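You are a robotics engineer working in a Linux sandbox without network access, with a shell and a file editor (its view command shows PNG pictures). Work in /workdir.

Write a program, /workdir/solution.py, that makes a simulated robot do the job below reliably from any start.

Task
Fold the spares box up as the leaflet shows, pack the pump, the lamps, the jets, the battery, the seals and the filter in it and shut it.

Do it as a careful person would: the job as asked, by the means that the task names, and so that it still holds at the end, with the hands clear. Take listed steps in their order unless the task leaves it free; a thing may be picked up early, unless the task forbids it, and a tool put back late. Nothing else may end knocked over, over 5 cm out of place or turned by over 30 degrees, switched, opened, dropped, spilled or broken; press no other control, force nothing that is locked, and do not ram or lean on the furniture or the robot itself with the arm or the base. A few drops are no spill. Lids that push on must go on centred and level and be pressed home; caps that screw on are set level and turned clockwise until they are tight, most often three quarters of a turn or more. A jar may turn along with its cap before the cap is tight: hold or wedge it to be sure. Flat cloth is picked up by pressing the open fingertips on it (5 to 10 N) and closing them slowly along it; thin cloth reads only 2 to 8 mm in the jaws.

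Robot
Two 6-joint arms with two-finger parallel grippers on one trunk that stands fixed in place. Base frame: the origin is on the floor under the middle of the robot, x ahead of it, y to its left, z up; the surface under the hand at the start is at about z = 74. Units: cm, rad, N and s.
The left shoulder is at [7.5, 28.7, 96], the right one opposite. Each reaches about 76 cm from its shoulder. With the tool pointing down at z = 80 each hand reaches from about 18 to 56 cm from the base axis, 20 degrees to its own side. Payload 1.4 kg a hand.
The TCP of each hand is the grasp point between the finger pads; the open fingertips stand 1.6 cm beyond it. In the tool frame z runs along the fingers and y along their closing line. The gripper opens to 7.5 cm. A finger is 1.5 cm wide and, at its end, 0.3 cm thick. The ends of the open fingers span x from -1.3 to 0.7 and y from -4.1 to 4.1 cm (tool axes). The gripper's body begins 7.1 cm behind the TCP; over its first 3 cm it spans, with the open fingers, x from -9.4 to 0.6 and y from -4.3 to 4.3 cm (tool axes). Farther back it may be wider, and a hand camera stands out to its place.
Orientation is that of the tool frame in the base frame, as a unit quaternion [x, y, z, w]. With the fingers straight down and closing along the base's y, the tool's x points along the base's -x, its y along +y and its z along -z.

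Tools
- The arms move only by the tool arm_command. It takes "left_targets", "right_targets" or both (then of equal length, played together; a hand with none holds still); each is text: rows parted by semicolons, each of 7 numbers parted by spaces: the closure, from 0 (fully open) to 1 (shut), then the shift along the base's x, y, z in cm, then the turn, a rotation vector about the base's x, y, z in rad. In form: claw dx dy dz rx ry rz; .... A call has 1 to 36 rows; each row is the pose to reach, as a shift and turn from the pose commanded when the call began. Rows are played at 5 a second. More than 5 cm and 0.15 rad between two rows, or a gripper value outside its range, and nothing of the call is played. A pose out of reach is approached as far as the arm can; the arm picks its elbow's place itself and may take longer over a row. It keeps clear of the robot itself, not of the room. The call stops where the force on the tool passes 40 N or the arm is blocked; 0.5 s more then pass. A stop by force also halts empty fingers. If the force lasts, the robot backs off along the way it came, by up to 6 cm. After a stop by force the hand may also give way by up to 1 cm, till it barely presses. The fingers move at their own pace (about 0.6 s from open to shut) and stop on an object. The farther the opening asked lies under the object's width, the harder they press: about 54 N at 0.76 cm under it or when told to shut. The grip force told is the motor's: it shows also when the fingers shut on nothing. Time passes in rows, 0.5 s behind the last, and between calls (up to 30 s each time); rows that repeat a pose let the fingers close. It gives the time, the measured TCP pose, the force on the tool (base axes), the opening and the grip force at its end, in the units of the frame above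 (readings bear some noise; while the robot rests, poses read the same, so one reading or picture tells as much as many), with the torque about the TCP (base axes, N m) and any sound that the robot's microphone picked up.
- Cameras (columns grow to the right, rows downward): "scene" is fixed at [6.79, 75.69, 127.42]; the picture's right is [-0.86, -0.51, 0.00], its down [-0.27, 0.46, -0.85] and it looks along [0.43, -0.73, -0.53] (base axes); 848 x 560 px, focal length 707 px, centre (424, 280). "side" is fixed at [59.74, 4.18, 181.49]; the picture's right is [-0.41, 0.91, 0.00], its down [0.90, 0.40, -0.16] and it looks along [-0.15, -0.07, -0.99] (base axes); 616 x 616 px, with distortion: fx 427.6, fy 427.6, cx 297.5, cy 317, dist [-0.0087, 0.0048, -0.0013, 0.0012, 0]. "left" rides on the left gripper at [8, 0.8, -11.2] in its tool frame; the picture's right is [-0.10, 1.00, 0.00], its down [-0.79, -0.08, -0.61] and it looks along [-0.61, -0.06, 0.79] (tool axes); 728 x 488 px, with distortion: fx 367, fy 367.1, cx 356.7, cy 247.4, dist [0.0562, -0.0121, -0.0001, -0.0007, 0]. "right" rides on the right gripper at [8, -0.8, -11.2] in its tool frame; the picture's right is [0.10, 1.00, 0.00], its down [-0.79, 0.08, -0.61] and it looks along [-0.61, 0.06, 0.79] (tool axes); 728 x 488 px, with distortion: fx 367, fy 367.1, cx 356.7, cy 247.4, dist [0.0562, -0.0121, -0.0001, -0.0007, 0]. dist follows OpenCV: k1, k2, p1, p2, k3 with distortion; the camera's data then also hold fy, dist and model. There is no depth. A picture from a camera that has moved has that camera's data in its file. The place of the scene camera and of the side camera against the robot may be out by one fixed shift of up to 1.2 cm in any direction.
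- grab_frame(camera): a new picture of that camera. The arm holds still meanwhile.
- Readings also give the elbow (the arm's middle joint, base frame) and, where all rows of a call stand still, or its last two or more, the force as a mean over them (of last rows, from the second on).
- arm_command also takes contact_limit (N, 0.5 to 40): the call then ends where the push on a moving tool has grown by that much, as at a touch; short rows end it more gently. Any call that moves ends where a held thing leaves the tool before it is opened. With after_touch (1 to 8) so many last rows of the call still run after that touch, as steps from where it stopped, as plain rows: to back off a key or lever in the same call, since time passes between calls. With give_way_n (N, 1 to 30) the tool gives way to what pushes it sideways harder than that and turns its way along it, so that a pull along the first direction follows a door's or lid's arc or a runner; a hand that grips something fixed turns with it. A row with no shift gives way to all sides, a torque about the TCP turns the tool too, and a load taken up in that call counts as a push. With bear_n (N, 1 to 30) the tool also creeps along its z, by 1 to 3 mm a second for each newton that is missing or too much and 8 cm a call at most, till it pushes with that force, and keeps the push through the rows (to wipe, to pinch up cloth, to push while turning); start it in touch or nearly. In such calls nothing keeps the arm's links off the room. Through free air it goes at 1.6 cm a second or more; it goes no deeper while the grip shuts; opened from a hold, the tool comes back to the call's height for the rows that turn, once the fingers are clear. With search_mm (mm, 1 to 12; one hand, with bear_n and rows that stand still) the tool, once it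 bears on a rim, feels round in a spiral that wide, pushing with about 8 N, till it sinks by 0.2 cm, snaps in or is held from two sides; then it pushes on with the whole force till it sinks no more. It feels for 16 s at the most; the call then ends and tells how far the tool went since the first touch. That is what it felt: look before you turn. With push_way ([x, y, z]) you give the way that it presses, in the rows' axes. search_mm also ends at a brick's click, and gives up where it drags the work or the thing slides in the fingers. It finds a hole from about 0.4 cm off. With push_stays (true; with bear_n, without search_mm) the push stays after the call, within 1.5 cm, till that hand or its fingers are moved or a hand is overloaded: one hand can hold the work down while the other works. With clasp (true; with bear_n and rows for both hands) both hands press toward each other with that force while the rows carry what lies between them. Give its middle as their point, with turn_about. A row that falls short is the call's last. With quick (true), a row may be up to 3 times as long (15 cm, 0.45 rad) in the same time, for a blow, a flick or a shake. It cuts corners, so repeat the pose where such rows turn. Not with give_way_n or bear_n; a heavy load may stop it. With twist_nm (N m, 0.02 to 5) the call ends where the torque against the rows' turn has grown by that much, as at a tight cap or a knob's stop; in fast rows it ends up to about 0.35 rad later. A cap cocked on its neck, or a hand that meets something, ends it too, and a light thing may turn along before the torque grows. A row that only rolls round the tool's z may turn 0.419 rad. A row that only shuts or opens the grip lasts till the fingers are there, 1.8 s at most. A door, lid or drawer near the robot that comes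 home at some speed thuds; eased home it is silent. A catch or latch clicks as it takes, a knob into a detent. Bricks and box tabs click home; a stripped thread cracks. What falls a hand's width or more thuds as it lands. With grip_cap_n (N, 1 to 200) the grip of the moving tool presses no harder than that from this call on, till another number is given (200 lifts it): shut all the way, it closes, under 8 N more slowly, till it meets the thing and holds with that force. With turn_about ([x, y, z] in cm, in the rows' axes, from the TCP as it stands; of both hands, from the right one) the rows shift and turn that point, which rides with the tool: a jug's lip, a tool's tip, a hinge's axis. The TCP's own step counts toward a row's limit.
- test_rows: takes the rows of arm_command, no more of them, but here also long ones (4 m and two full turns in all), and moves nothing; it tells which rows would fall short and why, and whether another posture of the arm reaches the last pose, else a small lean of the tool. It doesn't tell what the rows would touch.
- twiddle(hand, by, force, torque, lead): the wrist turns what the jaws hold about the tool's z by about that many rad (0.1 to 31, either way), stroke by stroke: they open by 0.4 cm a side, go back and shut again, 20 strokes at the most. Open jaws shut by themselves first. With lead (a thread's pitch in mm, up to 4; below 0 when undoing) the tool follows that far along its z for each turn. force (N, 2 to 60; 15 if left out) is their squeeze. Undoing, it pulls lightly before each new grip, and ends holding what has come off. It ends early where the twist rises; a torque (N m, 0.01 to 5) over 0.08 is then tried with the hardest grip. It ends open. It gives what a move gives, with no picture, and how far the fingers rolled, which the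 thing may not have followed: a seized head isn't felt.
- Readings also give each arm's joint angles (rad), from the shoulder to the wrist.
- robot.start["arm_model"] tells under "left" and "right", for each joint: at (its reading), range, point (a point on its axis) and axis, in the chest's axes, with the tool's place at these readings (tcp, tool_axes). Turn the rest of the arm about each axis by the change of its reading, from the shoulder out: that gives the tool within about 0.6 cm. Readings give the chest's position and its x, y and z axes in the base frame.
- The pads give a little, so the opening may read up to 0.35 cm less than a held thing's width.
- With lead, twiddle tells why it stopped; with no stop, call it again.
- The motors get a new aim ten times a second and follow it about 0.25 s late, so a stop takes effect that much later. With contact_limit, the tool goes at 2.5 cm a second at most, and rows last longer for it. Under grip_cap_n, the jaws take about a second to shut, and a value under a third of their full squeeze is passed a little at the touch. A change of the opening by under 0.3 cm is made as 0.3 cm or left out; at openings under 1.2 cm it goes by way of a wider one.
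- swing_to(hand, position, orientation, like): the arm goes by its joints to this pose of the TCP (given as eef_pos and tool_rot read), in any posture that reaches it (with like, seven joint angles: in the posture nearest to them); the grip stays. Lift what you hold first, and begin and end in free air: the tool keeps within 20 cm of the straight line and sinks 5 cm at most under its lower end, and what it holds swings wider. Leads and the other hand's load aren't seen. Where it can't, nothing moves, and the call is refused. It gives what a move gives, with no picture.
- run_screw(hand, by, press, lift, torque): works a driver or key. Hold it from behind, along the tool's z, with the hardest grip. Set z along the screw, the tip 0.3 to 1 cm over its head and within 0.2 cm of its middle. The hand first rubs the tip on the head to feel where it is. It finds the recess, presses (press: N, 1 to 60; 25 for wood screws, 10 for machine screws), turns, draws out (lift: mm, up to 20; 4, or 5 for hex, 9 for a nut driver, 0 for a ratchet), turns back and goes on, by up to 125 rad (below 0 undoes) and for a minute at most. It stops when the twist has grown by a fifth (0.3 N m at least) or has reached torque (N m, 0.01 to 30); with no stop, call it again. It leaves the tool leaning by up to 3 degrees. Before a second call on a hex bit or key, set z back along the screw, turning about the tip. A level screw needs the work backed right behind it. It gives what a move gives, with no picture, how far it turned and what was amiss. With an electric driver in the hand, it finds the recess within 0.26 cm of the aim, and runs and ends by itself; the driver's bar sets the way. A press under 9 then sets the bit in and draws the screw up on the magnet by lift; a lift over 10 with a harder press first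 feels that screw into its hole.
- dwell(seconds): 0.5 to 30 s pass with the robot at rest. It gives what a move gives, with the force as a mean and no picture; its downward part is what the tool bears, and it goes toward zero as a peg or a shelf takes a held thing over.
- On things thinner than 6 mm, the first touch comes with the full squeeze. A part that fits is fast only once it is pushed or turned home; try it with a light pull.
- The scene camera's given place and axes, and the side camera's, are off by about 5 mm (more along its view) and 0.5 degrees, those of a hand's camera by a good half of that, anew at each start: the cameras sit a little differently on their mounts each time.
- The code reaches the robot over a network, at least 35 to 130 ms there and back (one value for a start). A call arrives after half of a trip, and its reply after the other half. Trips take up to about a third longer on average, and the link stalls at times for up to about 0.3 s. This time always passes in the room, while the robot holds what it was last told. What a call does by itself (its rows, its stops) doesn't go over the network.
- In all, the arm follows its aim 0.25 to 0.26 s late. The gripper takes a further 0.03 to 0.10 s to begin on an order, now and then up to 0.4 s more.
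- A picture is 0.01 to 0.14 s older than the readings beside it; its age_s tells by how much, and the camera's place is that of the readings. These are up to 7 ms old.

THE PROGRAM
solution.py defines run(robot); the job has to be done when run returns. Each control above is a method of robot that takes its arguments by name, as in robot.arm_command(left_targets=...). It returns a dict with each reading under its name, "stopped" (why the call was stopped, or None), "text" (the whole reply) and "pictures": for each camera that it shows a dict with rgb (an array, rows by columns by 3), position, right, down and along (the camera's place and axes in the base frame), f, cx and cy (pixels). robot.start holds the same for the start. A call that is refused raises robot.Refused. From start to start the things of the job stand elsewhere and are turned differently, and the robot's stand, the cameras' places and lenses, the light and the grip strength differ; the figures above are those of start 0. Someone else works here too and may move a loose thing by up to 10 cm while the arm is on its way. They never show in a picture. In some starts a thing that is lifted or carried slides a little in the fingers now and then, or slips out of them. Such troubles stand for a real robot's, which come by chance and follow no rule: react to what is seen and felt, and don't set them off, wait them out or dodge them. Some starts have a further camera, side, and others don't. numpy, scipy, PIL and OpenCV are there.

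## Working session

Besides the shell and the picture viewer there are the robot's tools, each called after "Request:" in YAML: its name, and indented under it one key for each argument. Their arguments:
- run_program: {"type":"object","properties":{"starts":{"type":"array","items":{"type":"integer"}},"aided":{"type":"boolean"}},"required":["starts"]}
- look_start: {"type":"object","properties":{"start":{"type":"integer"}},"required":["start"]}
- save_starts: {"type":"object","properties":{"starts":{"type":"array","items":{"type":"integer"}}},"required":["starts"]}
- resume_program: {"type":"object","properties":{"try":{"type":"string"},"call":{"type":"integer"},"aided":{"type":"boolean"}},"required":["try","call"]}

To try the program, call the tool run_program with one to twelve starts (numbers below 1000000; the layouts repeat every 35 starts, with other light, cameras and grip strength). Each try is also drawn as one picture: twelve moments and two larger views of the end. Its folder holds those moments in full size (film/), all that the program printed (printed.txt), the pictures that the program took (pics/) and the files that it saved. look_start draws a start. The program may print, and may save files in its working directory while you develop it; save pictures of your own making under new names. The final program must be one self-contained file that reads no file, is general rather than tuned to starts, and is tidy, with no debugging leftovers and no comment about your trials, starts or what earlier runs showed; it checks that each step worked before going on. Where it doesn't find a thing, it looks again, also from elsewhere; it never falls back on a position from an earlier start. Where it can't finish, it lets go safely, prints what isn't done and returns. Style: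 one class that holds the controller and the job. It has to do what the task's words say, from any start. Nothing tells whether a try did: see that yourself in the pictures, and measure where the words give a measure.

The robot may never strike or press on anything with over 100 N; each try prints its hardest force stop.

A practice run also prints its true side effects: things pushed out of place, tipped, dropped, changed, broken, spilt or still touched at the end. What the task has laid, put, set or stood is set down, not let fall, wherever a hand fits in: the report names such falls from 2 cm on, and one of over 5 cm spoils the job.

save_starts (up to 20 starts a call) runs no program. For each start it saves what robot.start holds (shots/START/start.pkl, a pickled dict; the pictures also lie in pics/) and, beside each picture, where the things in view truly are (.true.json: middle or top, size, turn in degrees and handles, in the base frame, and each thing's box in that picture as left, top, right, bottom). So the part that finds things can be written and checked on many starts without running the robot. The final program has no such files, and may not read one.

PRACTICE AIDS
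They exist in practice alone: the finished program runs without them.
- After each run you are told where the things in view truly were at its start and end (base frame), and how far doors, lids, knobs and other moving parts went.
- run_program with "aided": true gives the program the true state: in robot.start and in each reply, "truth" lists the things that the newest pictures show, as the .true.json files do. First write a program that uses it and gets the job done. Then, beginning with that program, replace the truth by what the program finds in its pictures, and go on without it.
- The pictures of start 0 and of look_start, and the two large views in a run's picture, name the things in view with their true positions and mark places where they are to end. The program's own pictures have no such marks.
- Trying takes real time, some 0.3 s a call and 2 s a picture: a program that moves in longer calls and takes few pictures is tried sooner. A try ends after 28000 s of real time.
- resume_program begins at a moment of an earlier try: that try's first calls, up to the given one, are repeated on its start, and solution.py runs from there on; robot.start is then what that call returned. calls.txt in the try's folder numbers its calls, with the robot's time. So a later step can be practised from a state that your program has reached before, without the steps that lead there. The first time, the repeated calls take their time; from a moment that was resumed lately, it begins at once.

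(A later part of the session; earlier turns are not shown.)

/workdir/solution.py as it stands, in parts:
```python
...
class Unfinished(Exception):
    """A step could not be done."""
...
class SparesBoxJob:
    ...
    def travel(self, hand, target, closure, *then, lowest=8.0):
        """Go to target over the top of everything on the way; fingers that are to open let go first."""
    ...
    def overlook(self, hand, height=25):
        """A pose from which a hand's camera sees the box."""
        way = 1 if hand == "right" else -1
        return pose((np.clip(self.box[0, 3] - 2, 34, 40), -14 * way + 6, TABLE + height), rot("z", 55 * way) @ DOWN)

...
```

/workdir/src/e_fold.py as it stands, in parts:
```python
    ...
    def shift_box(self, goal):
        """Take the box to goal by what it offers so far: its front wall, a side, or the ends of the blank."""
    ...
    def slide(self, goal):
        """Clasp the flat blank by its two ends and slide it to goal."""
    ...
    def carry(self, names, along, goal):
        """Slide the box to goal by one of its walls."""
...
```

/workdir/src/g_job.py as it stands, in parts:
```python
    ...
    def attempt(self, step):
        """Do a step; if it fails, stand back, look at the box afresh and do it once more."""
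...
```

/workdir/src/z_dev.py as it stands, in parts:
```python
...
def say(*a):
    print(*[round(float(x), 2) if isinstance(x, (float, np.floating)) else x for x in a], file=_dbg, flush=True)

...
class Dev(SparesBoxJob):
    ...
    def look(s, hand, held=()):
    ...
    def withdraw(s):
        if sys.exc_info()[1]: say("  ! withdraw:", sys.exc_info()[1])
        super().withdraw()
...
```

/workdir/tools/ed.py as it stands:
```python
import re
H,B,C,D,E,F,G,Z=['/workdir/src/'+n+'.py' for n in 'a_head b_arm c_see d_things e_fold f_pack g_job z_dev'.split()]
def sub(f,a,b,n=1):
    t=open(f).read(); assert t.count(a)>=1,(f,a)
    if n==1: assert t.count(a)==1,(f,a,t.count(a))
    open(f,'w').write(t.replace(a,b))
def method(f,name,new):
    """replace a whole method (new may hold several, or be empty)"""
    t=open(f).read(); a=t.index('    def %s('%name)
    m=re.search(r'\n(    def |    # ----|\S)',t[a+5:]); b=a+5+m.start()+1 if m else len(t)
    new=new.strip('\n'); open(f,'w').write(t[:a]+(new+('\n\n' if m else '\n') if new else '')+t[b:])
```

```bash
cd /workdir; sed -n 1202,1540p solution.py
```

```text
    # ---------------------------------------------------------------- placing and holding the box

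    def hinge(self, name, along, **folds):
        """A crease's frame: x leads out over the flat panel, y along the crease, z off the parent."""
        parent, point, axis, _ = PANELS[name]
        axis, up = np.array([*axis, 0.0]), np.array([0, 0, 1.0])
        origin = np.array([*point, CARD / 2]) + along * abs(axis)
        return panel_frames(self.box, {**self.folds, **folds})[parent] @ pose(origin, np.c_[np.cross(up, axis), -axis, up])

    def edge(self, name, hinge, along):
        """Where a flap's free edge is in a crease's frame."""
        _, point, axis, outline = PANELS[name]
        outward = np.array([-axis[1], axis[0]])
        length = ((np.array(outline) - point) @ outward).max()
        place = (*(point + length * outward + along * np.abs(axis)), CARD / 2)
        return apply(inverse(hinge) @ panel_frames(self.box, self.folds)[name], place)

    def station(self, work):
        """Where the box is to stand for a piece of work: within reach, and with the place of work on the table."""
        inset, nearest, farthest, turn = STATIONS[work]
        return pose((np.clip(self.table[0] + inset, nearest, farthest), 0, TABLE), rot("z", turn))

    def shift_box(self, goal):
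        """Take the box to goal by what it offers so far: its front wall, a side, or the ends of the blank."""
        if self.folds["front"] > 80 and "front" not in self.working:
            self.carry(["front"], 0, goal)
        elif max(self.folds["side", 1], self.folds["side", -1]) > 65:
            self.carry([("side", side) for side in (-1, 1) if self.folds["side", side] > 65], -2, goal)
        else:
            self.slide(goal)

    def bring(self, work):
        for _ in range(8):
            goal = self.station(work)
            if (abs(gap(self.box, goal)[[0, 1, 5]]) < (1.8, 3.0, 0.11)).all():
                return
            self.shift_box(goal)
        raise Unfinished("the box doesn't get to where it can be worked on")

    def end_grips(self, hand, boxes):
        """Poses, for each pose of the blank, in which shut fingertips stand on the table at one of its ends."""
        def grip(box, place, lean):
            return box @ pose((*place, 0), rot("y", -lean) @ DOWN, TIP + (np.clip(lean / 10, -0.7, 0.6), 0, 0.1))

        def fits(box, place, lean):
            return all(self.reaches(hand, shifted(grip(box, place, lean), box[:3, 1] * np.sign(place[1]) * out)) for out in (0, 2))

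        places = [(x, 33.5) for x in (0, -3.5, 3.5, -7, 7)] + [(11.8, 27.95), (-11.8, 27.95)]
        for place in places if hand == "left" else [(x, -19.45) for x in (0, -1.5, 1.5, -3, 3, -8.4, 8.4)]:
            leans = [next((lean for lean in (10, 20, 0, 30, -12, 39, -22, 46, -32) if fits(box, place, lean)), None)
                     for box in (boxes[0], boxes[-1])]
            if None not in leans and min(apply(box, (*place, 0))[0] for box in boxes) > self.table[0] + 2:
                return [grip(box, place, lean) for box, lean in zip(boxes, np.linspace(*leans, len(boxes)))]
        raise Unfinished(f"the {hand} hand can't reach the end of the blank")

    def slide(self, goal):
        """Clasp the flat blank by its two ends and slide it to goal."""
        for _ in range(4):
            first = self.box
            for hand, way in (("left", 1), ("right", -1)):
                self.travel(hand, self.above(hand, shifted(self.end_grips(hand, [self.box])[0], way * 1.5 * self.box[:3, 1]), 5), 0.97)
            self.look("right")
            if np.linalg.norm(gap(self.box, first) * (1, 1, 1, 0, 0, 30)) < 2:
                break
        count = 8 + int(np.linalg.norm(gap(goal, self.box) * (1, 1, 1, 0, 0, 30)))
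        boxes = [blend(self.box, goal, share) for share in np.linspace(0, 1, count)]
        ends, down, along, away = {hand: self.end_grips(hand, boxes) for hand in HANDS}, {}, {}, {}
        for hand, way in (("left", 1), ("right", -1)):
            grips = ends[hand]
            outside = shifted(grips[0], way * 1.5 * self.box[:3, 1])
            drag = apply(grips[-1], TIP) - apply(grips[0], TIP)
            drag *= min(2.0, 4.5 / (np.linalg.norm(drag) + 1e-6))
            down[hand] = [self.above(hand, outside, 1.5), shifted(outside, (0, 0, -0.2))]
            along[hand] = [(shifted(grip, (0, 0, -0.2)), (0, 0, -5) + 6 * unit(apply(other, TIP) - apply(grip, TIP)) + drag * (k > 0))
                           for k, (grip, other) in enumerate(zip(grips, ends[OTHER[hand]]))]
        self.move_both(down, step=1.5)
        self.move_both({hand: path[:1] for hand, path in along.items()}, step=1.0)
        self.move_both({hand: path[1:] for hand, path in along.items()})
        for _ in range(3):
            short = {hand: goal[:3, :3].T @ (apply(along[hand][-1][0], TIP) - apply(self.real(hand), TIP)) for hand in HANDS}
            short = {hand: goal[:3, :3] @ (short[hand][0], (short["left"][1] + short["right"][1]) / 2, 0) for hand in HANDS}
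            if max(map(np.linalg.norm, short.values())) > 0.7:
                self.move_both({hand: [(along[hand][-1][0], self.push[hand][:3] + np.clip(1.5 * short[hand], -3, 3))] for hand in HANDS}, step=1)
        for hand, way in (("left", 1), ("right", -1)):
            clear = shifted(self.real(hand), way * 0.8 * goal[:3, 1] + (0, 0, 0.5))
            away[hand] = [clear, self.above(hand, clear, 8)]
        self.move_both(away, step=2)
        self.box = goal
        self.park("left")
        self.travel("right", self.overlook("right", 12), 0)
        self.look("right")

    def gripping(self, hinge, grip, angle, reach):
        """The pose of a hand that pinches a flap from its free edge, the fingertips so far from the crease."""
        return hinge @ pose((0, 0, 0), rot("y", 90 - angle)) @ pose((0, 0, reach), grip, TIP)

    def wall_grip(self, names, along, moves):
        """A pose from which the right hand can pinch one of these standing walls and follow the box's moves."""
        for lean in LEANS:
            for name in names:
                for flip in (1, -1):
                    hinge = self.hinge(name, along) @ pose((-0.35 * (name == "front"), 0, 0))
                    grip = self.gripping(hinge, across(flip, lean), 90, 2.3)
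                    if all(self.reaches("right", move @ grip) for move in moves):
                        return grip
        raise Unfinished("the right hand can't reach a wall")

    def pinch(self, hand, grip):
        """Come down astride a wall and shut the fingers on it; tells whether they hold it."""
        self.travel(hand, self.above(hand, grip, 4.5), 0.25, grip)
        self.move(hand, 1, grip_cap_n=200)
        return 0.08 < self.width(hand) < 1.4

    def release(self, hand, grip):
        self.move(hand, grip, 0.35, grip, grip, grip, self.above(hand, grip, 7))

    def carry(self, names, along, goal):
        """Slide the box to goal by one of its walls."""
        def plan():
            return self.wall_grip(names, along, [blend(self.box, goal, share) @ inverse(self.box) for share in (0, 0.5, 1)]),

        grip, = self.prepare("right", None, plan)
        if self.pinch("right", grip):
            grip = goal @ inverse(self.box) @ grip
            self.note_box(goal)
            self.move("right", grip, step=2)
            self.settle("right", grip, 0.5, (1, 1, 0))
        self.release("right", self.aim("right"))
        self.look("right")

    def prepare(self, hand, work, plan, hold=None):
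        """Have the box at its station, held if need be, and a hand over the first pose of a plan made on a fresh look."""
        for attempt in range(6):
            if work:
                self.bring(work)
            if hold:
                hold()
            else:
                self.park(OTHER[hand])
            result = plan()
            over = self.above(hand, result[0], 7)
            if self.watcher == hand and np.linalg.norm(gap(self.aim(hand), over) * np.repeat((1, 10 * (attempt < 2)), 3)) < 6.5:
                return result
            self.travel(hand, over, min(self.closure[hand], 0.3))
            self.look(hand)
        raise Unfinished("the box doesn't stay in its place")

    def pin(self, hand, spot, force):
        """Pin the box to the table with shut fingers; spot is their pose and force their push, in the box frame."""
        for _ in range(4):
            miss = abs(apply(inverse(self.box) @ self.real(hand), TIP) - apply(spot, TIP))
            if (miss < (2, 1.2, 0.8)).all() and self.push[hand].any():
                return
            if (miss > (2, 0.5, 0.6)).any():
                self.park(OTHER[hand])
                self.travel(hand, self.above(hand, self.box @ spot, 4), 0.97)
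                self.look(hand)
                self.travel(hand, self.above(hand, self.box @ spot, 1.2), 0.97)
                self.settle(hand, self.above(hand, self.box @ spot, 1.2))
            self.move(hand, self.box @ shifted(spot, (0, 0, -0.3)), (self.box @ spot, self.box[:3, :3] @ force), step=1.2)
        raise Unfinished("the box can't be held")

    def hold_flat(self, x, y, force):
        """Hold the blank down with the left hand at a place that lies on the table."""
        place = (max(x, self.table[0] + 4 - self.box[0, 3]), y, CARD)
        turn = self.bearing("left", apply(self.box, place)) - heading(self.box)
        self.pin("left", pose(place, rot("z", turn) @ rot("y", -25) @ DOWN, TIP + (0.6, 0, 0.1)), (0, 0, -force))

    def hold_wall(self, force=14):
        """Hold the box down by its front wall with the right hand, which leans out of the way."""
        self.pin("right", pose((0, -7.7, 5.62), rot("x", 45) @ DOWN, TIP + (0, -0.3, 0.1)), (0, 2, -force))

    def grip_wall(self):
        """Pinch the front wall with the right hand and press it down, so that the box can neither slide nor tip."""
        for _ in range(3):
            if self.closure["right"] == 1 and self.width("right") > 0.5 and self.push["right"].any():
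                return
            grip, = self.prepare("right", None, lambda: (self.wall_grip(["front"], 0, [np.eye(4)]),))
            if self.pinch("right", grip):
                self.move("right", (self.real("right"), (0, 0, -12)), step=1.5)
        raise Unfinished("the box can't be held")

    # ---------------------------------------------------------------- the sides, the wings and the ears

    def straddle(self, hinge, grip, roll, width, press=0.0, lift=0.0):
        """The pose and push of a hand whose inner fingertip stands on a flap's parent, right by the crease."""
        inward = np.array([0, -np.sign(grip[0, 1]) * width / 2, 0])
        target = hinge @ pose((-0.3, 0, CARD / 2), rot("y", -roll) @ grip, TIP + inward)
        arm, down = target[:3, :3] @ inward, -hinge[:3, 2]
        return target, np.r_[(press - lift) * down, np.cross(arm, (press + lift) * down)]

    def farthest(self, hand, stance, first, last, lean_cost):
        """The grip across a crease with which a hand's stance gets farthest from first toward last, and how far."""
        def fits(grip, angle, rise=0):
            return self.reaches(hand, shifted(stance(grip, angle), (0, 0, rise)))

        best = (-np.inf, None, None)
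        for lean in LEANS:
            for grip in (across(1, lean), across(-1, lean)):
                if last - lean_cost * lean > best[0] and fits(grip, first) and fits(grip, first, 3):
                    angles = np.arange(last, max(first, best[0] + lean_cost * lean), -2)
                    angle = next((angle for angle in angles if fits(grip, angle) and fits(grip, (first + angle) / 2)), None)
                    best = best if angle is None else (angle - lean_cost * lean, grip, angle)
        if best[1] is None:
            raise Unfinished(f"the {hand} hand can't reach the crease")
        return stance(best[1], first), *best[1:]

    def land(self, hand, stance, width, height):
        """Set the fingertips down on the work from a little above it."""
        self.travel(hand, shifted(stance[0], (0, 0, height)), 1 - width / OPENING)
        self.settle(hand, shifted(stance[0], (0, 0, height)), axes=(1, 1, 0))
        aimed = shifted(stance[0], (apply(self.aim(hand), TIP) - apply(stance[0], TIP)) * (1, 1, 0))
        self.move(hand, shifted(aimed, (0, 0, -0.5)), (aimed, stance[1] / 2), step=1.2)
        felt = np.clip((apply(aimed, TIP) - apply(self.real(hand), TIP))[2], -0.8, 0.3)
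        self.drift[hand] = shifted(self.drift[hand], (0, 0, felt))
        self.move(hand, (aimed, stance[1]), step=1.2)

    def pry(self, hand, name, along, work, attempt):
        """Raise a low flap: squeeze it between its crease and its free edge, and roll the hand."""
        def plan():
            hinge = self.hinge(name, along)
            edge = self.edge(name, hinge, along)
            return *self.farthest(hand, lambda grip, roll: self.straddle(hinge, grip, roll, edge[0])[0], -3.3, 46, 0.6), hinge, edge

        _, grip, roll, hinge, edge = self.prepare(hand, work, plan)
        # A flat flap is lifted by friction alone, so each new attempt squeezes and stands a little differently.
        squeeze, foot = ((14, 0), (17, -0.1), (15, 0.2), (19, -0.3))[attempt % 4]
        if self.folds[name] > 8:
            squeeze, foot = 14 if self.folds[name] < 25 else 30, 0
        # At the table's brink the outer fingertip may not dip, or it catches on the table instead of the flap.
        brink = -1 < apply(hinge, edge)[0] - self.table[0] < 2.2
        dip, lift = (-1.5, 0) if brink and attempt % 3 != 1 else (-3.3, -6)
        at, wide = partial(self.straddle, hinge @ pose((foot, 0, 0)), grip), min(edge[0] + 2.2, np.hypot(*edge[::2]) + 1.2) - foot
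        self.land(hand, at(dip, wide, 18, lift), wide, 2 + edge[2])
        self.move(hand, 1, at(dip, edge[0] - foot, 18, lift), step=1, grip_cap_n=squeeze)
        self.rest(0.6)
        span = self.width(hand)
        path = [at(0, span, 22), at(5, span, 25, 3), at(roll, span, 23, 3)]
        if span < edge[0] - 1.2:
            # The squeeze has folded the flap up between the fingers, or they have slipped off it.
            self.move(hand, at(0, 0.3, 12), step=1, grip_cap_n=30)
            self.rest(0.6)
            span, roll = self.width(hand), min(roll, 16 if name == "flap" else 34)
            path = [at(roll, span, 8)]
        if span > 0.08 and not self.move(hand, *path, step=1):
            self.rest(2.5)
        self.move(hand, 1 - wide / OPENING, at(roll / 2, wide, 6), at(0, wide)[0], self.above(hand, at(0, wide)[0], 7))
        self.folds[name] += 18
        self.look(hand)

    def bend(self, hand, name, along):
        """Pinch a standing side or wing and swing it far over, so that it springs back upright."""
        def plan():
            hinge = self.hinge(name, along)
            return *self.farthest(hand, lambda grip, angle: self.gripping(hinge, grip, angle, reach), 90, last, 0.05), hinge

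        # A side meets more resistance than a wing: its ears jam on the flat walls.
        reach, last, torque = (2.6, 150, 14) if name[0] == "side" else (2.2, 154, 4)
        upright, grip, top, hinge = self.prepare(hand, "near wing's swing" if name == ("wing", -1) else "far " + name[0], plan)
        arc = [self.gripping(hinge, grip, angle, reach) for angle in np.linspace(90, top, 5)]
        if self.pinch(hand, shifted(upright, hinge[:3, 0] * (reach + 0.9) * np.cos(np.radians(self.folds[name])))):
            self.move(hand, *[(target, np.r_[0, 0, -1, -torque * k * hinge[:3, 1]]) for k, target in enumerate(arc)])
            self.rest(SETTING + 2)
            self.move(hand, *arc[-2::-1])
            self.folds[name] = 86
            self.folds.update({ear: -9 for ear in CREASES if PANELS[ear][0] == name})
        self.release(hand, upright)
        self.look(hand)

    def raise_flap(self, name):
        """Work a side or a wing until it stands upright by itself."""
        hand, along = ("right", -4) if name[0] == "side" else ("left", 22.5)
        work, wanted = ("far " if name[1] > 0 else "near ") + name[0], 85 if name[0] == "side" else 87
        self.working = (name,)
        for attempt in range(16):
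            if self.folds[name] < 3 and attempt % 3 == 2:
                # A flap that won't start is tried with the arm in an easier posture.
                self.shift_box(shifted(self.station(work), (-0.7 * name[1], 0, 0)))
            if self.folds[name] < 52:
                self.pry(hand, name, along - 2.3 * (work == "far side"), work, attempt)
                continue
            self.bend(hand, name, along)
            if self.folds[name] >= wanted:
                return
            wanted -= 1.5
        raise Unfinished(f"a {name[0]} doesn't stay up")

    def ear_grip(self, name, flip, angle):
        """The pose of a hand that pinches an ear from above."""
        end, side = (-1 if name[0] == "front ear" else 1), name[1]
        swing = pose((side * 10.15, end * 7.83, 0), rot("z", end * side * angle))
        return self.box @ swing @ pose((0, end * (4.5 if flip * end < 0 else 3.8), 3.2), rot("z", 90 * flip) @ DOWN, TIP)

    def ear_swing(self, hand, name):
        """The pose astride an ear, and the grip and the angles with which the wrist swings it farthest."""
        middle = apply(panel_frames(self.box, self.folds)[name], (name[1] * 14.2, PANELS[name][3][2][1], CARD / 2))
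        swings = []
        for flip in (1, -1):
            for first in self.folds[name] + np.array([0, 12, 24, 36]):
                angles = np.linspace(first, 153, 13)
                grips = [self.ear_grip(name, flip, angle) for angle in angles]
                astride = shifted(grips[0], (middle - apply(grips[0], TIP)) * (1, 1, 0))
                count = next((k for k, grip in enumerate(grips) if not self.reaches(hand, grip)), 13)
                if count > 1 and self.reaches(hand, astride):
                    swings.append((angles[count - 1] - 0.1 * first, astride, flip, angles[:count]))
        if not swings:
            raise Unfinished(f"the {hand} hand can't reach a {name[0]}")
        return max(swings, key=lambda swing: swing[0])[1:]

    def fold_ear(self, name):
        """Pinch an ear, swing it far into the box and let it spring back square."""
        hand, work, hold = "left", "back ear", self.hold_wall
        if name[0] == "front ear":
            hand, work, hold = "right", "far side", lambda: self.hold_flat(0, 18, 12)
        self.working, swung = (), False
        for _ in range(5):
            astride, flip, angles = self.prepare(hand, work, lambda: self.ear_swing(hand, name), hold)
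            arc = [self.ear_grip(name, flip, angle) for angle in angles]
            self.working = (name,)
            self.travel(hand, self.above(hand, astride, 4), 0.3, astride)
            self.move(hand, 1, arc[0], 1, grip_cap_n=200)
            if 0.08 < self.width(hand) < 0.7:
                self.move(hand, *arc[1:])
                self.rest(SETTING)
                self.folds[name], swung = SET * (angles[-1] - 12), True
                arc = [self.ear_grip(name, flip, angle) for angle in np.linspace(max(angles[0], self.folds[name]), angles[-1], 5)]
                self.move(hand, *arc[-2::-1], 0.5, arc[0], arc[0], self.above(hand, arc[0], 7))
            else:
                self.release(hand, arc[0])
            self.look(hand)
            if self.folds[name] <= 76:
                # The camera may have had the ear edge-on.
                self.move(hand, self.above(hand, shifted(self.aim(hand), 6 * PANELS[name][2][0] * self.box[:3, 1]), 0))
                self.look(hand)
            if swung and self.folds[name] > 76:
                return
        raise Unfinished(f"a {name[0]} doesn't stay in")

    # ---------------------------------------------------------------- the front wall
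```

View /workdir/runs/141_start176/film.png

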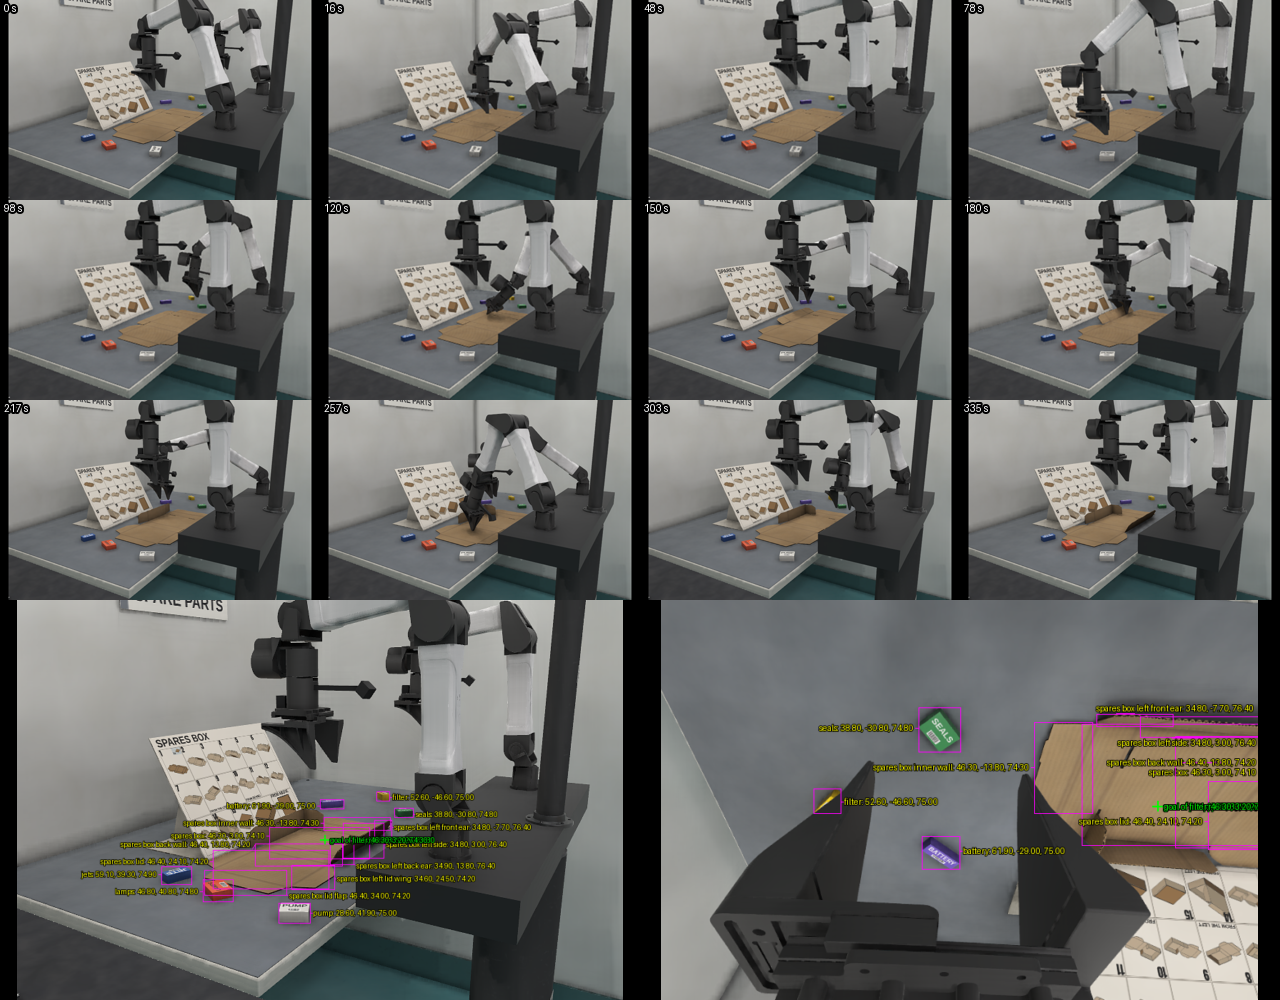

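```bash
cd /workdir; mkdir -p old/ctx20a && cp src/*.py old/ctx20a/; grep -n "self.working" solution.py | cut -c1-150; grep -n "def attempt\|def run\|def steps\|def carry\|def slide\|def shift_box" src/z_dev.py; sed -n 1540,1562p solution.py; cat exp/u1.py | head -30; sed -n '/def travel/,/def park/p' solution.py | head -70
```

```text
323:        self.working = self.locked = ()
919:        sure = ~CARRIES[:, [CREASES.index(name) for name in self.working]].any(1)
922:        for guess in [{}] + [guess for name in self.working for guess in GUESSES.get(name, ())]:
928:        for name in self.working:
1226:        if self.folds["front"] > 80 and "front" not in self.working:
1475:        self.working = (name,)
1516:        self.working, swung = (), False
1520:            self.working = (name,)
1628:        self.working = ears = (("front ear", 1), ("front ear", -1))
1639:            self.working = ("front",)
1647:                self.working, self.locked = (), [name for name in CREASES if _lineage(name)[-1] != "back" and name[0] != "back ear"]
1685:            self.working = ("back",)
1697:            self.working = ("flap",)
1702:                if "back" in self.working and self.folds["back"] + self.folds["lid"] > 13:
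1737:        self.working = ("back",)
1752:                self.working = ()
1765:        self.working = tuple(expected)
1825:        self.working = ("back",)
1838:                self.working = ("back", "flap")
154:    def steps(s):
    # ---------------------------------------------------------------- the front wall

    def tilt(self, top):
        """Pitch the box by a side, so that the table bends the flat front wall up."""
        def plan():
            crease = self.hinge("front", 0)
            swings = [crease @ pose((0, 0, 0), rot("y", angle)) @ inverse(crease) for angle in np.linspace(0, top, 5)]
            return self.wall_grip([("side", -1), ("side", 1)], -4, swings), swings

        grip, swings = self.prepare("right", "front", plan)
        if self.pinch("right", grip):
            self.move("right", *[(swing @ grip, (0, 0, -2)) for swing in swings[1:]], step=2)
            self.rest(SETTING)
            self.move("right", *[swing @ grip for swing in swings[-2::-1]], step=2)
            self.folds["front"] = SET * (top - 10)
        self.release("right", grip)
        self.look("right")

    def rolling(self, front, bend, width, force):
        """The pose and push of the right hand while its inner fingertip bears on the inner wall's outer face."""
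        frame = panel_frames(self.box, {**self.folds, "front": front, "top": bend, "inner": bend})["inner"]
        turn = self.box[:3, :3] @ rot("x", np.interp(front + 2 * bend, (30, 90), (40, 22))) @ DOWN
        inward = np.array([0, width / 2 + 0.15, 0])
class Exp(Dev):
    def unlock(s, hand):
        if s.joints(hand)[2] <= STRAIGHT + 0.03:
            say("  UNLOCK", hand, s.joints(hand)); s.pic("scene")
            super().unlock(hand)
            say("  UNLOCKED", hand, s.joints(hand), s.reading["text"][-120:]); s.pic("scene")
    def exp(s):
        s.reading = s.robot.start
        say(s.reading["text"][-700:])
        s.command["right"] = s.forward("right", s.joints("right"))[0]
        s.closure["right"] = 0.3 if s.width("right") > 1 else 1
        if s.closure["right"] == 1: s.release("right", s.aim("right"))
        s.look("right")
        super().exp()
    def travel(self, hand, target, closure, *then, lowest=8.0):
        """Go to target over the top of everything on the way; fingers that are to open let go first."""
        if self.closure[hand] == 1 > closure:
            self.release(hand, self.aim(hand))
        here = self.aim(hand)
        if np.linalg.norm(gap(here, target) * (1, 1, 0, 6, 6, 6)) < 3:
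            return self.move(hand, closure, target, *then)
        start, end, points = apply(here, TIP), apply(target, TIP), self.obstacles()
        way = (end - start)[:2]
        share = np.clip((points - start)[:, :2] @ way / (way @ way + 1e-6), 0, 1)
        near = np.linalg.norm((points - start)[:, :2] - share[:, None] * way, axis=1) < 13
        top = points[near, 2].max(initial=0)
        level = max(TABLE + lowest, top + 3.0)
        # The raised lid is given more room, as far as the arm's reach allows.
        spare = 2.5 * (top > TABLE + 10)
        out, over = ([self.above(hand, place, level - tip[2], spare)] * 2 if tip[2] < level + spare - 0.5 else []
                     for place, tip in ((here, start), (target, end)))
        unload = [here] if self.push[hand].any() else []
        return self.move(hand, *unload, *out, closure, *over, target, *then)

    def home(self, hand):
        return pose((30, 30 if hand == "left" else -30, TABLE + 26), DOWN)

    def park(self, hand):
```

```bash
cd /workdir; python3 - <<'EOF'
import sys; sys.path.insert(0,'/workdir/tools')
from ed import *
method(E,"shift_box",'''    def shift_box(self, goal):
        """Take the box to goal by what it offers so far: its front wall, a side within reach, or the ends of the blank."""
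        if self.folds["front"] > 80 and "front" not in self.working:
            return self.carry(["front"], 0, goal)
        sides = [("side", side) for side in (-1, 1) if self.folds["side", side] > 65]
        if sides:
            try:
                return self.carry(sides, -2, goal)
            except Unfinished:
                if "front" in self.working:
                    raise
        return self.slide(goal)
''')
method(G,"attempt",'''    def attempt(self, step):
        """Do a step; where it fails, stand back, look at the box afresh and do it again, twice at the most."""
        for _ in range(2):
            try:
                return step()
            except Exception as trouble:
                print(f"Once more, since {trouble}.")
            self.withdraw()
            if self.table is not None:
                self.travel("right", self.overlook("right", 18), 0)
                self.look("right")
        return step()
''')
EOF
diff old/ctx20a/e_fold.py src/e_fold.py; diff old/ctx20a/g_job.py src/g_job.py; sed -n 150,200p src/z_dev.py
cat > exp/v1.py <<'EOF'
class Exp(Dev):
    def wall_grip(s, names, along, moves):
        if names == [("side", 1)]:
            say("  FORCED: far wall out of reach")
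            raise Unfinished("the right hand can't reach a wall")
        return super().wall_grip(names, along, moves)
EOF
python3 tools/build.py exp/v1.py last=5; tail -12 solution.py
```

```text
25c25
<         """Take the box to goal by what it offers so far: its front wall, a side, or the ends of the blank."""
---
>         """Take the box to goal by what it offers so far: its front wall, a side within reach, or the ends of the blank."""
27,31c27,35
<             self.carry(["front"], 0, goal)
<         elif max(self.folds["side", 1], self.folds["side", -1]) > 65:
<             self.carry([("side", side) for side in (-1, 1) if self.folds["side", side] > 65], -2, goal)
<         else:
<             self.slide(goal)
---
>             return self.carry(["front"], 0, goal)
>         sides = [("side", side) for side in (-1, 1) if self.folds["side", side] > 65]
>         if sides:
>             try:
>                 return self.carry(sides, -2, goal)
>             except Unfinished:
>                 if "front" in self.working:
>                     raise
>         return self.slide(goal)
33,37c33,38
<         """Do a step; if it fails, stand back, look at the box afresh and do it once more."""
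<         try:
<             step()
<         except Exception as trouble:
<             print(f"Once more, since {trouble}.")
---
>         """Do a step; where it fails, stand back, look at the box afresh and do it again, twice at the most."""
>         for _ in range(2):
>             try:
>                 return step()
>             except Exception as trouble:
>                 print(f"Once more, since {trouble}.")
42c43
<             step()
---
>         return step()
    def close_in(s, name, berths):
        p = super().close_in(name, berths)
        say(f"  plan {name} {p['hand']} lean {np.degrees(np.arccos(min(1, -p['grip'][2, 2]))):.0f} span {p['span']:.1f} open {p['opening']:.1f} goal", p["goal"][:2, 3], "in" * s.in_box(p["goal"]))
        return p
    def steps(s):
        for k, (title, step) in enumerate(super().steps()):
            if k >= s.done:
                if k >= s.last: return
                s.done = k; s.ck(k); say(f"== {k} {title} call {s.robot.n} t {s.robot.t:.0f}")
                yield title, step
    last = 99
    def withdraw(s):
        if sys.exc_info()[1]: say("  ! withdraw:", sys.exc_info()[1])
        super().withdraw()
    def exp(s):
        for title, step in s.steps():
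            s.attempt(step)
        s.done += 1; s.ck(s.done); say(f"== {s.done} end call {s.robot.n} t {s.robot.t:.0f}")
        if s.last == 99: s.withdraw()
for _n in ("pry", "bend", "tilt", "roll_front", "slide", "carry", "lift_lid", "push_back_up", "lower_lid", "search"):
    setattr(Dev, _n, traced(_n))
2298 lines
            raise Unfinished("the right hand can't reach a wall")
        return super().wall_grip(names, along, moves)
Exp.last=5

def run(robot):
    s = Exp(robot, STATES[min(STATES, key=lambda t: abs(t - robot.start["t"]))] if STATES else None)
    try:
        s.exp()
    except Exception:
        say("".join(traceback.format_exc().splitlines(True)[-14:])); print(traceback.format_exc()[-150:])
    s.ck('end')
    pickle.dump({"grabs": s.robot.grabs, "shots": s.shots}, open("shots.pkl", "wb"))
```

Request:
run_program:
  starts: [176,13,22,11]
  aided: true

```text
start 176: the program ran to its end; ended at 333 s after 192 calls; force stops 2, the hardest at 40 N; side effects: none; picture: runs/142_start176/film.png
truly, at the start (base frame, cm): spares box middle [43.8, -1.6, 74.1], turned -2.0 degrees; pump middle [28.2, 37.2, 75.0], turned -70.0 degrees; spares box inside top [43.8, -1.4, 74.3], turned -2.0 degrees; lamps middle [46.8, 40.8, 74.8], turned -29.0 degrees; jets middle [59.1, 39.3, 74.9], turned 72.0 degrees; battery middle [61.9, -29.0, 75.0], turned 51.0 degrees; seals middle [38.8, -30.8, 74.8], turned 42.0 degrees; filter middle [52.6, -46.6, 75.0], turned -42.0 degrees; spares box left lid wing middle [32.9, 20.3, 74.1], turned to 0.0 degrees (shut 90.0, open 0.0); spares box lid middle [44.6, 19.5, 74.1], turned to 0.0 degrees (shut 90.0, open 0.0); spares box left back ear middle [31.4, 9.7, 74.1], turned to 0.0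 degrees (shut 90.0, open 0.0); spares box back wall middle [44.2, 9.2, 74.1], turned to -0.0 degrees (shut 90.0, open 0.0); spares box lid flap middle [45.0, 29.4, 74.1], turned to 0.0 degrees (shut 90.0, open 0.0); spares box right lid wing middle [56.4, 19.4, 74.1], turned to 0.0 degrees (shut 90.0, open 0.0); spares box left side middle [31.0, -1.1, 74.1], turned to 0.0 degrees (shut 90.0, open 0.0); spares box right back ear middle [57.0, 8.6, 74.1], turned to 0.0 degrees (shut 90.0, open 0.0)
truly, at the end (base frame, cm): spares box middle [39.4, 0.1, 74.2], turned -5.0 degrees; pump middle [28.6, 42.1, 75.0], turned -150.0 degrees; spares box inside top [39.4, 0.3, 74.3], turned -5.0 degrees; lamps middle [46.8, 40.8, 74.8], turned -29.0 degrees; jets middle [59.1, 39.3, 74.9], turned 72.0 degrees; battery middle [61.9, -29.0, 75.0], turned 51.0 degrees; seals middle [38.8, -30.8, 74.8], turned 42.0 degrees; filter middle [52.6, -46.6, 75.0], turned -42.0 degrees; spares box left side middle [29.1, 1.1, 76.8], turned to 85.5 degrees (shut 90.0, open 0.0); spares box left front ear middle [28.0, -9.6, 76.8], turned to -2.2 degrees (shut 90.0, open 0.0); spares box front wall middle [38.4, -10.7, 74.2], turned to 0.5 degrees (shut 90.0, open 0.0); spares box wall top middle [38.1, -13.6, 74.2], turned to 0.0 degrees (shut 90.0, open 0.0); spares box left back ear middle [30.0, 11.8, 76.8], turned to -2.7 degrees (shut 90.0, open 0.0); spares box inner wall middle [37.8, -16.6, 74.2], turned to 0.0 degrees (shut 90.0, open 0.0); spares box right front ear middle [46.0, -8.5, 76.9], turned to 88.5 degrees (shut 90.0, open 0.0); spares box back wall middle [40.4, 10.9, 74.2], turned to -0.2 degrees (shut 90.0, open 0.0)
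truly, parts that move: spares box left lid wing turns from 90 (shut) to 0 (open) degrees: 0 at the start, 0 to 0.4 on the way, 0.4 at the end; spares box lid turns from 90 (shut) to 0 (open) degrees: 0 at the start, 0 to 1.8 on the way, 0.3 at the end; spares box left back ear turns from 90 (shut) to 0 (open) degrees: 0 at the start, -15.2 to 0 on the way, -2.7 at the end; spares box back wall turns from 90 (shut) to 0 (open) degrees: -0 at the start, -2.4 to 0.9 on the way, -0.2 at the end; spares box lid flap turns from 90 (shut) to 0 (open) degrees: 0 at the start, 0 to 0 on the way, 0 at the end; spares box right lid wing turns from 90 (shut) to 0 (open) degrees: 0 at the start, 0 to 0.1 on the way, 0.1 at the end; spares box left side turns from 90 (shut) to 0 (open) degrees: 0 at the start, 0 to 143.2 on the way, 85.5 at the end; spares box right back ear turns from 90 (shut) to 0 (open) degrees: 0 at the start, -29.4 to 0 on the way, -13.1 at the end

start 13: the program ran to its end; ended at 384 s after 239 calls; force stops 0; side effects: none; picture: runs/142_start13/film.png
truly, at the start (base frame, cm): spares box middle [42.3, 7.0, 74.1], turned 169.0 degrees; pump middle [40.3, 34.5, 75.0], turned -91.0 degrees; spares box inside top [42.3, 6.8, 74.3], turned 169.0 degrees; lamps middle [45.3, 53.0, 74.8], turned 16.0 degrees; jets middle [64.5, 32.0, 74.9], turned 118.0 degrees; battery middle [68.8, -25.7, 75.0], turned 88.0 degrees; seals middle [49.5, -30.5, 74.8], turned -8.0 degrees; filter middle [33.7, -35.0, 75.0], turned 140.0 degrees; spares box right lid wing middle [26.7, -11.8, 74.1], turned to 0.0 degrees (shut 90.0, open 0.0); spares box lid middle [38.3, -13.7, 74.1], turned to 0.0 degrees (shut 90.0, open 0.0); spares box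 right back ear middle [27.7, -1.1, 74.1], turned to 0.0 degrees (shut 90.0, open 0.0); spares box back wall middle [40.2, -3.6, 74.1], turned to -0.0 degrees (shut 90.0, open 0.0); spares box lid flap middle [36.4, -23.4, 74.1], turned to 0.0 degrees (shut 90.0, open 0.0); spares box left lid wing middle [49.7, -16.3, 74.1], turned to 0.0 degrees (shut 90.0, open 0.0); spares box right side middle [29.7, 9.5, 74.1], turned to -0.0 degrees (shut 90.0, open 0.0); spares box left back ear middle [52.8, -6.0, 74.1], turned to 0.0 degrees (shut 90.0, open 0.0)
truly, at the end (base frame, cm): spares box middle [42.5, -0.5, 74.2], turned -176.0 degrees; pump middle [39.8, 38.1, 75.0], turned 14.0 degrees; spares box inside top [42.6, -0.7, 74.3], turned -176.0 degrees; lamps middle [45.3, 53.0, 74.8], turned 16.0 degrees; jets middle [64.5, 32.0, 74.9], turned 118.0 degrees; battery middle [68.8, -25.7, 75.0], turned 88.0 degrees; seals middle [46.1, -41.5, 74.8], turned -18.0 degrees; filter middle [34.3, -43.1, 75.0], turned 154.0 degrees; spares box left side middle [52.8, 0.3, 76.8], turned to 87.4 degrees (shut 90.0, open 0.0); spares box left front ear middle [52.6, 11.0, 76.8], turned to -12.6 degrees (shut 90.0, open 0.0); spares box front wall middle [41.7, 10.3, 74.2], turned to 0.9 degrees (shut 90.0, open 0.0); spares box wall top middle [41.5, 13.3, 74.2], turned to 0.0 degrees (shut 90.0, open 0.0); spares box left back ear middle [54.3, -10.3, 76.8], turned to -12.8 degrees (shut 90.0, open 0.0); spares box inner wall middle [41.2, 16.2, 74.3], turned to 0.1 degrees (shut 90.0, open 0.0); spares box right front ear middle [34.5, 6.8, 77.1], turned to 88.3 degrees (shut 90.0, open 0.0); spares box back wall middle [43.4, -11.3, 74.2], turned to -0.0 degrees (shut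 90.0, open 0.0)
truly, parts that move: spares box right lid wing turns from 90 (shut) to 0 (open) degrees: 0 at the start, 0 to 0.3 on the way, 0.3 at the end; spares box lid turns from 90 (shut) to 0 (open) degrees: 0 at the start, 0 to 1 on the way, 0 at the end; spares box right back ear turns from 90 (shut) to 0 (open) degrees: 0 at the start, -18.3 to 0 on the way, -6.6 at the end; spares box back wall turns from 90 (shut) to 0 (open) degrees: -0 at the start, -1.4 to 0.5 on the way, -0 at the end; spares box lid flap turns from 90 (shut) to 0 (open) degrees: 0 at the start, -0.1 to 0.1 on the way, 0.1 at the end; spares box left lid wing turns from 90 (shut) to 0 (open) degrees: 0 at the start, 0 to 0.9 on the way, 0.8 at the end; spares box right side turns from 90 (shut) to 0 (open) degrees: -0 at the start, -0 to 144.2 on the way, 85.3 at the end; spares box left back ear turns from 90 (shut) to 0 (open) degrees: 0 at the start, -28.5 to 0.5 on the way, -12.8 at the end

start 22: the program ran to its end; ended at 456 s after 273 calls; force stops 0; side effects: none; picture: runs/142_start22/film.png
truly, at the start (base frame, cm): spares box middle [46.6, 8.9, 74.1], turned -6.0 degrees; pump middle [40.0, 53.7, 75.0], turned -102.0 degrees; spares box inside top [46.7, 9.1, 74.3], turned -6.0 degrees; lamps middle [55.8, 48.0, 74.8], turned -65.0 degrees; jets middle [74.8, 33.2, 74.9], turned 77.0 degrees; battery middle [65.7, -10.7, 75.0], turned 132.0 degrees; seals middle [67.4, -21.0, 74.8], turned -64.0 degrees; filter middle [47.3, -29.6, 75.0], turned -47.0 degrees; spares box left lid wing middle [37.1, 31.4, 74.1], turned to 0.0 degrees (shut 90.0, open 0.0); spares box lid flap middle [49.8, 39.7, 74.1], turned to 0.0 degrees (shut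 90.0, open 0.0); spares box lid middle [48.8, 29.9, 74.1], turned to 0.0 degrees (shut 90.0, open 0.0); spares box left back ear middle [35.0, 20.9, 74.1], turned to 0.0 degrees (shut 90.0, open 0.0)
truly, at the end (base frame, cm): spares box middle [37.5, -0.5, 74.2], turned -4.0 degrees; pump middle [40.0, 53.7, 75.0], turned -102.0 degrees; spares box inside top [37.5, -0.3, 74.3], turned -4.0 degrees; lamps middle [48.3, 51.0, 74.8], turned -153.0 degrees; jets middle [74.8, 33.2, 74.9], turned 77.0 degrees; battery middle [47.8, -37.8, 75.0], turned 169.0 degrees; seals middle [67.4, -21.0, 74.8], turned -64.0 degrees; filter middle [47.3, -29.6, 75.0], turned -47.0 degrees; spares box left side middle [27.1, 0.3, 76.8], turned to 85.5 degrees (shut 90.0, open 0.0); spares box left front ear middle [26.0, -10.4, 76.8], turned to -7.7 degrees (shut 90.0, open 0.0); spares box front wall middle [36.7, -11.3, 74.2], turned to 0.5 degrees (shut 90.0, open 0.0); spares box wall top middle [36.5, -14.2, 74.2], turned to 0.0 degrees (shut 90.0, open 0.0); spares box left back ear middle [27.5, 11.0, 76.8], turned to -7.9 degrees (shut 90.0, open 0.0); spares box inner wall middle [36.2, -17.2, 74.2], turned to 0.0 degrees (shut 90.0, open 0.0); spares box right front ear middle [44.3, -8.9, 77.0], turned to 88.3 degrees (shut 90.0, open 0.0); spares box back wall middle [38.2, 10.3, 74.2], turned to -0.1 degrees (shut 90.0, open 0.0)
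truly, parts that move: spares box left lid wing turns from 90 (shut) to 0 (open) degrees: 0 at the start, 0 to 0.1 on the way, 0.1 at the end; spares box lid flap turns from 90 (shut) to 0 (open) degrees: 0 at the start, -0.1 to 0.1 on the way, -0.1 at the end; spares box lid turns from 90 (shut) to 0 (open) degrees: 0 at the start, 0 to 1.6 on the way, 0 at the end; spares box left back ear turns from 90 (shut) to 0 (open) degrees: 0 at the start, -19.9 to 0.1 on the way, -7.9 at the end; spares box left side turns from 90 (shut) to 0 (open) degrees: 0 at the start, 0 to 144.8 on the way, 85.5 at the end; spares box back wall turns from 90 (shut) to 0 (open) degrees: -0 at the start, -2.1 to 0.3 on the way, -0.1 at the end; spares box inner wall turns from 90 (shut) to 0 (open) degrees: -0 at the start, -0 to -0 on the way, 0 at the end; spares box wall top turns from 90 (shut) to 0 (open) degrees: -0 at the start, -0 to -0 on the way, 0 at the end

start 11: the program ran to its end; ended at 479 s after 286 calls; force stops 0; side effects: none; picture: runs/142_start11/film.png
truly, at the start (base frame, cm): spares box middle [29.1, -7.5, 74.1], turned 7.0 degrees; pump middle [45.1, 24.3, 75.0], turned -166.0 degrees; spares box inside top [29.1, -7.3, 74.3], turned 7.0 degrees; lamps middle [22.7, 38.8, 74.8], turned 55.0 degrees; jets middle [58.3, 34.9, 74.9], turned 174.0 degrees; battery middle [51.0, -43.9, 75.0], turned 166.0 degrees; seals middle [43.0, -37.2, 74.8], turned 58.0 degrees; filter middle [36.9, -30.6, 75.0], turned 169.0 degrees; spares box front wall middle [30.4, -18.3, 74.1], turned to -0.0 degrees (shut 90.0, open 0.0); spares box wall top middle [30.7, -21.2, 74.1], turned to -0.0 degrees (shut 90.0, open 0.0); spares box inner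 wall middle [31.1, -24.1, 74.1], turned to -0.0 degrees (shut 90.0, open 0.0); spares box right front ear middle [43.1, -16.7, 74.1], turned to -0.0 degrees (shut 90.0, open 0.0); spares box left front ear middle [17.7, -19.6, 74.1], turned to -0.0 degrees (shut 90.0, open 0.0); spares box right side middle [41.9, -6.0, 74.1], turned to 0.0 degrees (shut 90.0, open 0.0); spares box left side middle [16.4, -9.0, 74.1], turned to 0.0 degrees (shut 90.0, open 0.0); spares box back wall middle [27.9, 3.3, 74.1], turned to -0.0 degrees (shut 90.0, open 0.0)
truly, at the end (base frame, cm): spares box middle [39.9, -0.4, 74.2], turned -6.0 degrees; pump middle [49.8, 44.4, 75.0], turned -164.0 degrees; spares box inside top [39.9, -0.3, 74.3], turned -6.0 degrees; lamps middle [22.7, 38.8, 74.8], turned 55.0 degrees; jets middle [43.8, 49.1, 74.9], turned -153.0 degrees; seals middle [43.0, -37.2, 74.8], turned 58.0 degrees; filter middle [35.4, -37.1, 75.0], turned 167.0 degrees; spares box left side middle [29.5, 0.6, 76.8], turned to 84.3 degrees (shut 90.0, open 0.0); spares box left front ear middle [28.3, -10.1, 76.8], turned to -1.1 degrees (shut 90.0, open 0.0); spares box front wall middle [38.8, -11.2, 74.2], turned to 0.9 degrees (shut 90.0, open 0.0); spares box wall top middle [38.5, -14.2, 74.2], turned to -0.0 degrees (shut 90.0, open 0.0); spares box left back ear middle [30.6, 11.3, 76.8], turned to -1.0 degrees (shut 90.0, open 0.0); spares box inner wall middle [38.1, -17.1, 74.3], turned to -0.1 degrees (shut 90.0, open 0.0); spares box right front ear middle [46.3, -9.1, 76.9], turned to 88.3 degrees (shut 90.0, open 0.0); spares box back wall middle [41.0, 10.3, 74.2], turned to -0.0 degrees (shut 90.0, open 0.0); spares box right side middle [50.0, -1.5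, 76.8], turned to 88.8 degrees (shut 90.0, open 0.0)
truly, parts that move: spares box front wall turns from 90 (shut) to 0 (open) degrees: -0 at the start, -0 to 1.4 on the way, 0.9 at the end; spares box wall top turns from 90 (shut) to 0 (open) degrees: -0 at the start, -0.3 to 0.5 on the way, -0 at the end; spares box inner wall turns from 90 (shut) to 0 (open) degrees: -0 at the start, -0.2 to 0.4 on the way, -0.1 at the end; spares box right front ear turns from 90 (shut) to 0 (open) degrees: -0 at the start, -30.2 to 152.4 on the way, 88.3 at the end; spares box left front ear turns from 90 (shut) to 0 (open) degrees: -0 at the start, -12.6 to 1.4 on the way, -1.1 at the end; spares box right side turns from 90 (shut) to 0 (open) degrees: 0 at the start, 0 to 148.8 on the way, 88.8 at the end; spares box left side turns from 90 (shut) to 0 (open) degrees: 0 at the start, 0 to 142.1 on the way, 84.3 at the end; spares box back wall turns from 90 (shut) to 0 (open) degrees: -0 at the start, -2.1 to 2.1 on the way, -0 at the end
```

```bash
cd /workdir; for s in 176 13 22 11; do echo "--- $s"; grep -n "FORCED\|slide\|carry\|^==\|withdraw\|Trace" runs/142_start$s/dbg.txt | cut -c1-150 | tail -14; done; python3 tools/build.py; grep -n "say(\|truth\|open(\|pickle" solution.py; diff solution.py old/solution_139.py | grep -c '^[<>]'; cp solution.py old/solution_143.py
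```

```text
--- 176
1:== 0 finding the blank and the cartons call 0 t 0
5:== 1 making room on the table call 48 t 48
9:== 2 the right side call 62 t 79
11: 62 t=79 slide
22:== 3 the right front ear call 124 t 190
26:== 4 the left side call 141 t 226
40:== 5 end call 192 t 333
--- 13
1:== 0 finding the blank and the cartons call 0 t 0
5:== 1 making room on the table call 48 t 46
15:== 2 the right side call 86 t 107
17: 86 t=107 slide
20: 101 t=131 slide
32:== 3 the right front ear call 161 t 235
36:== 4 the left side call 180 t 268
48:== 5 end call 239 t 384
--- 22
1:== 0 finding the blank and the cartons call 0 t 0
5:== 1 making room on the table call 48 t 49
12:== 2 the right side call 76 t 108
14: 76 t=108 slide
27:== 3 the right front ear call 154 t 247
31:== 4 the left side call 173 t 286
33: 173 t=286 carry
34:  FORCED: far wall out of reach
35: 174 t=290 slide
49: 248 t=409 carry
50:  FORCED: far wall out of reach
51: 248 t=409 slide
56:== 5 end call 273 t 455
--- 11
1:== 0 finding the blank and the cartons call 0 t 0
5:== 1 making room on the table call 48 t 45
15:== 2 the right side call 87 t 104
17: 87 t=104 slide
20: 102 t=127 slide
34: 175 t=263 carry
35:  FORCED: far wall out of reach
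36: 175 t=263 slide
41:== 3 the right front ear call 203 t 313
45:== 4 the left side call 223 t 350
59:== 5 end call 286 t 479
2114 lines
29
```

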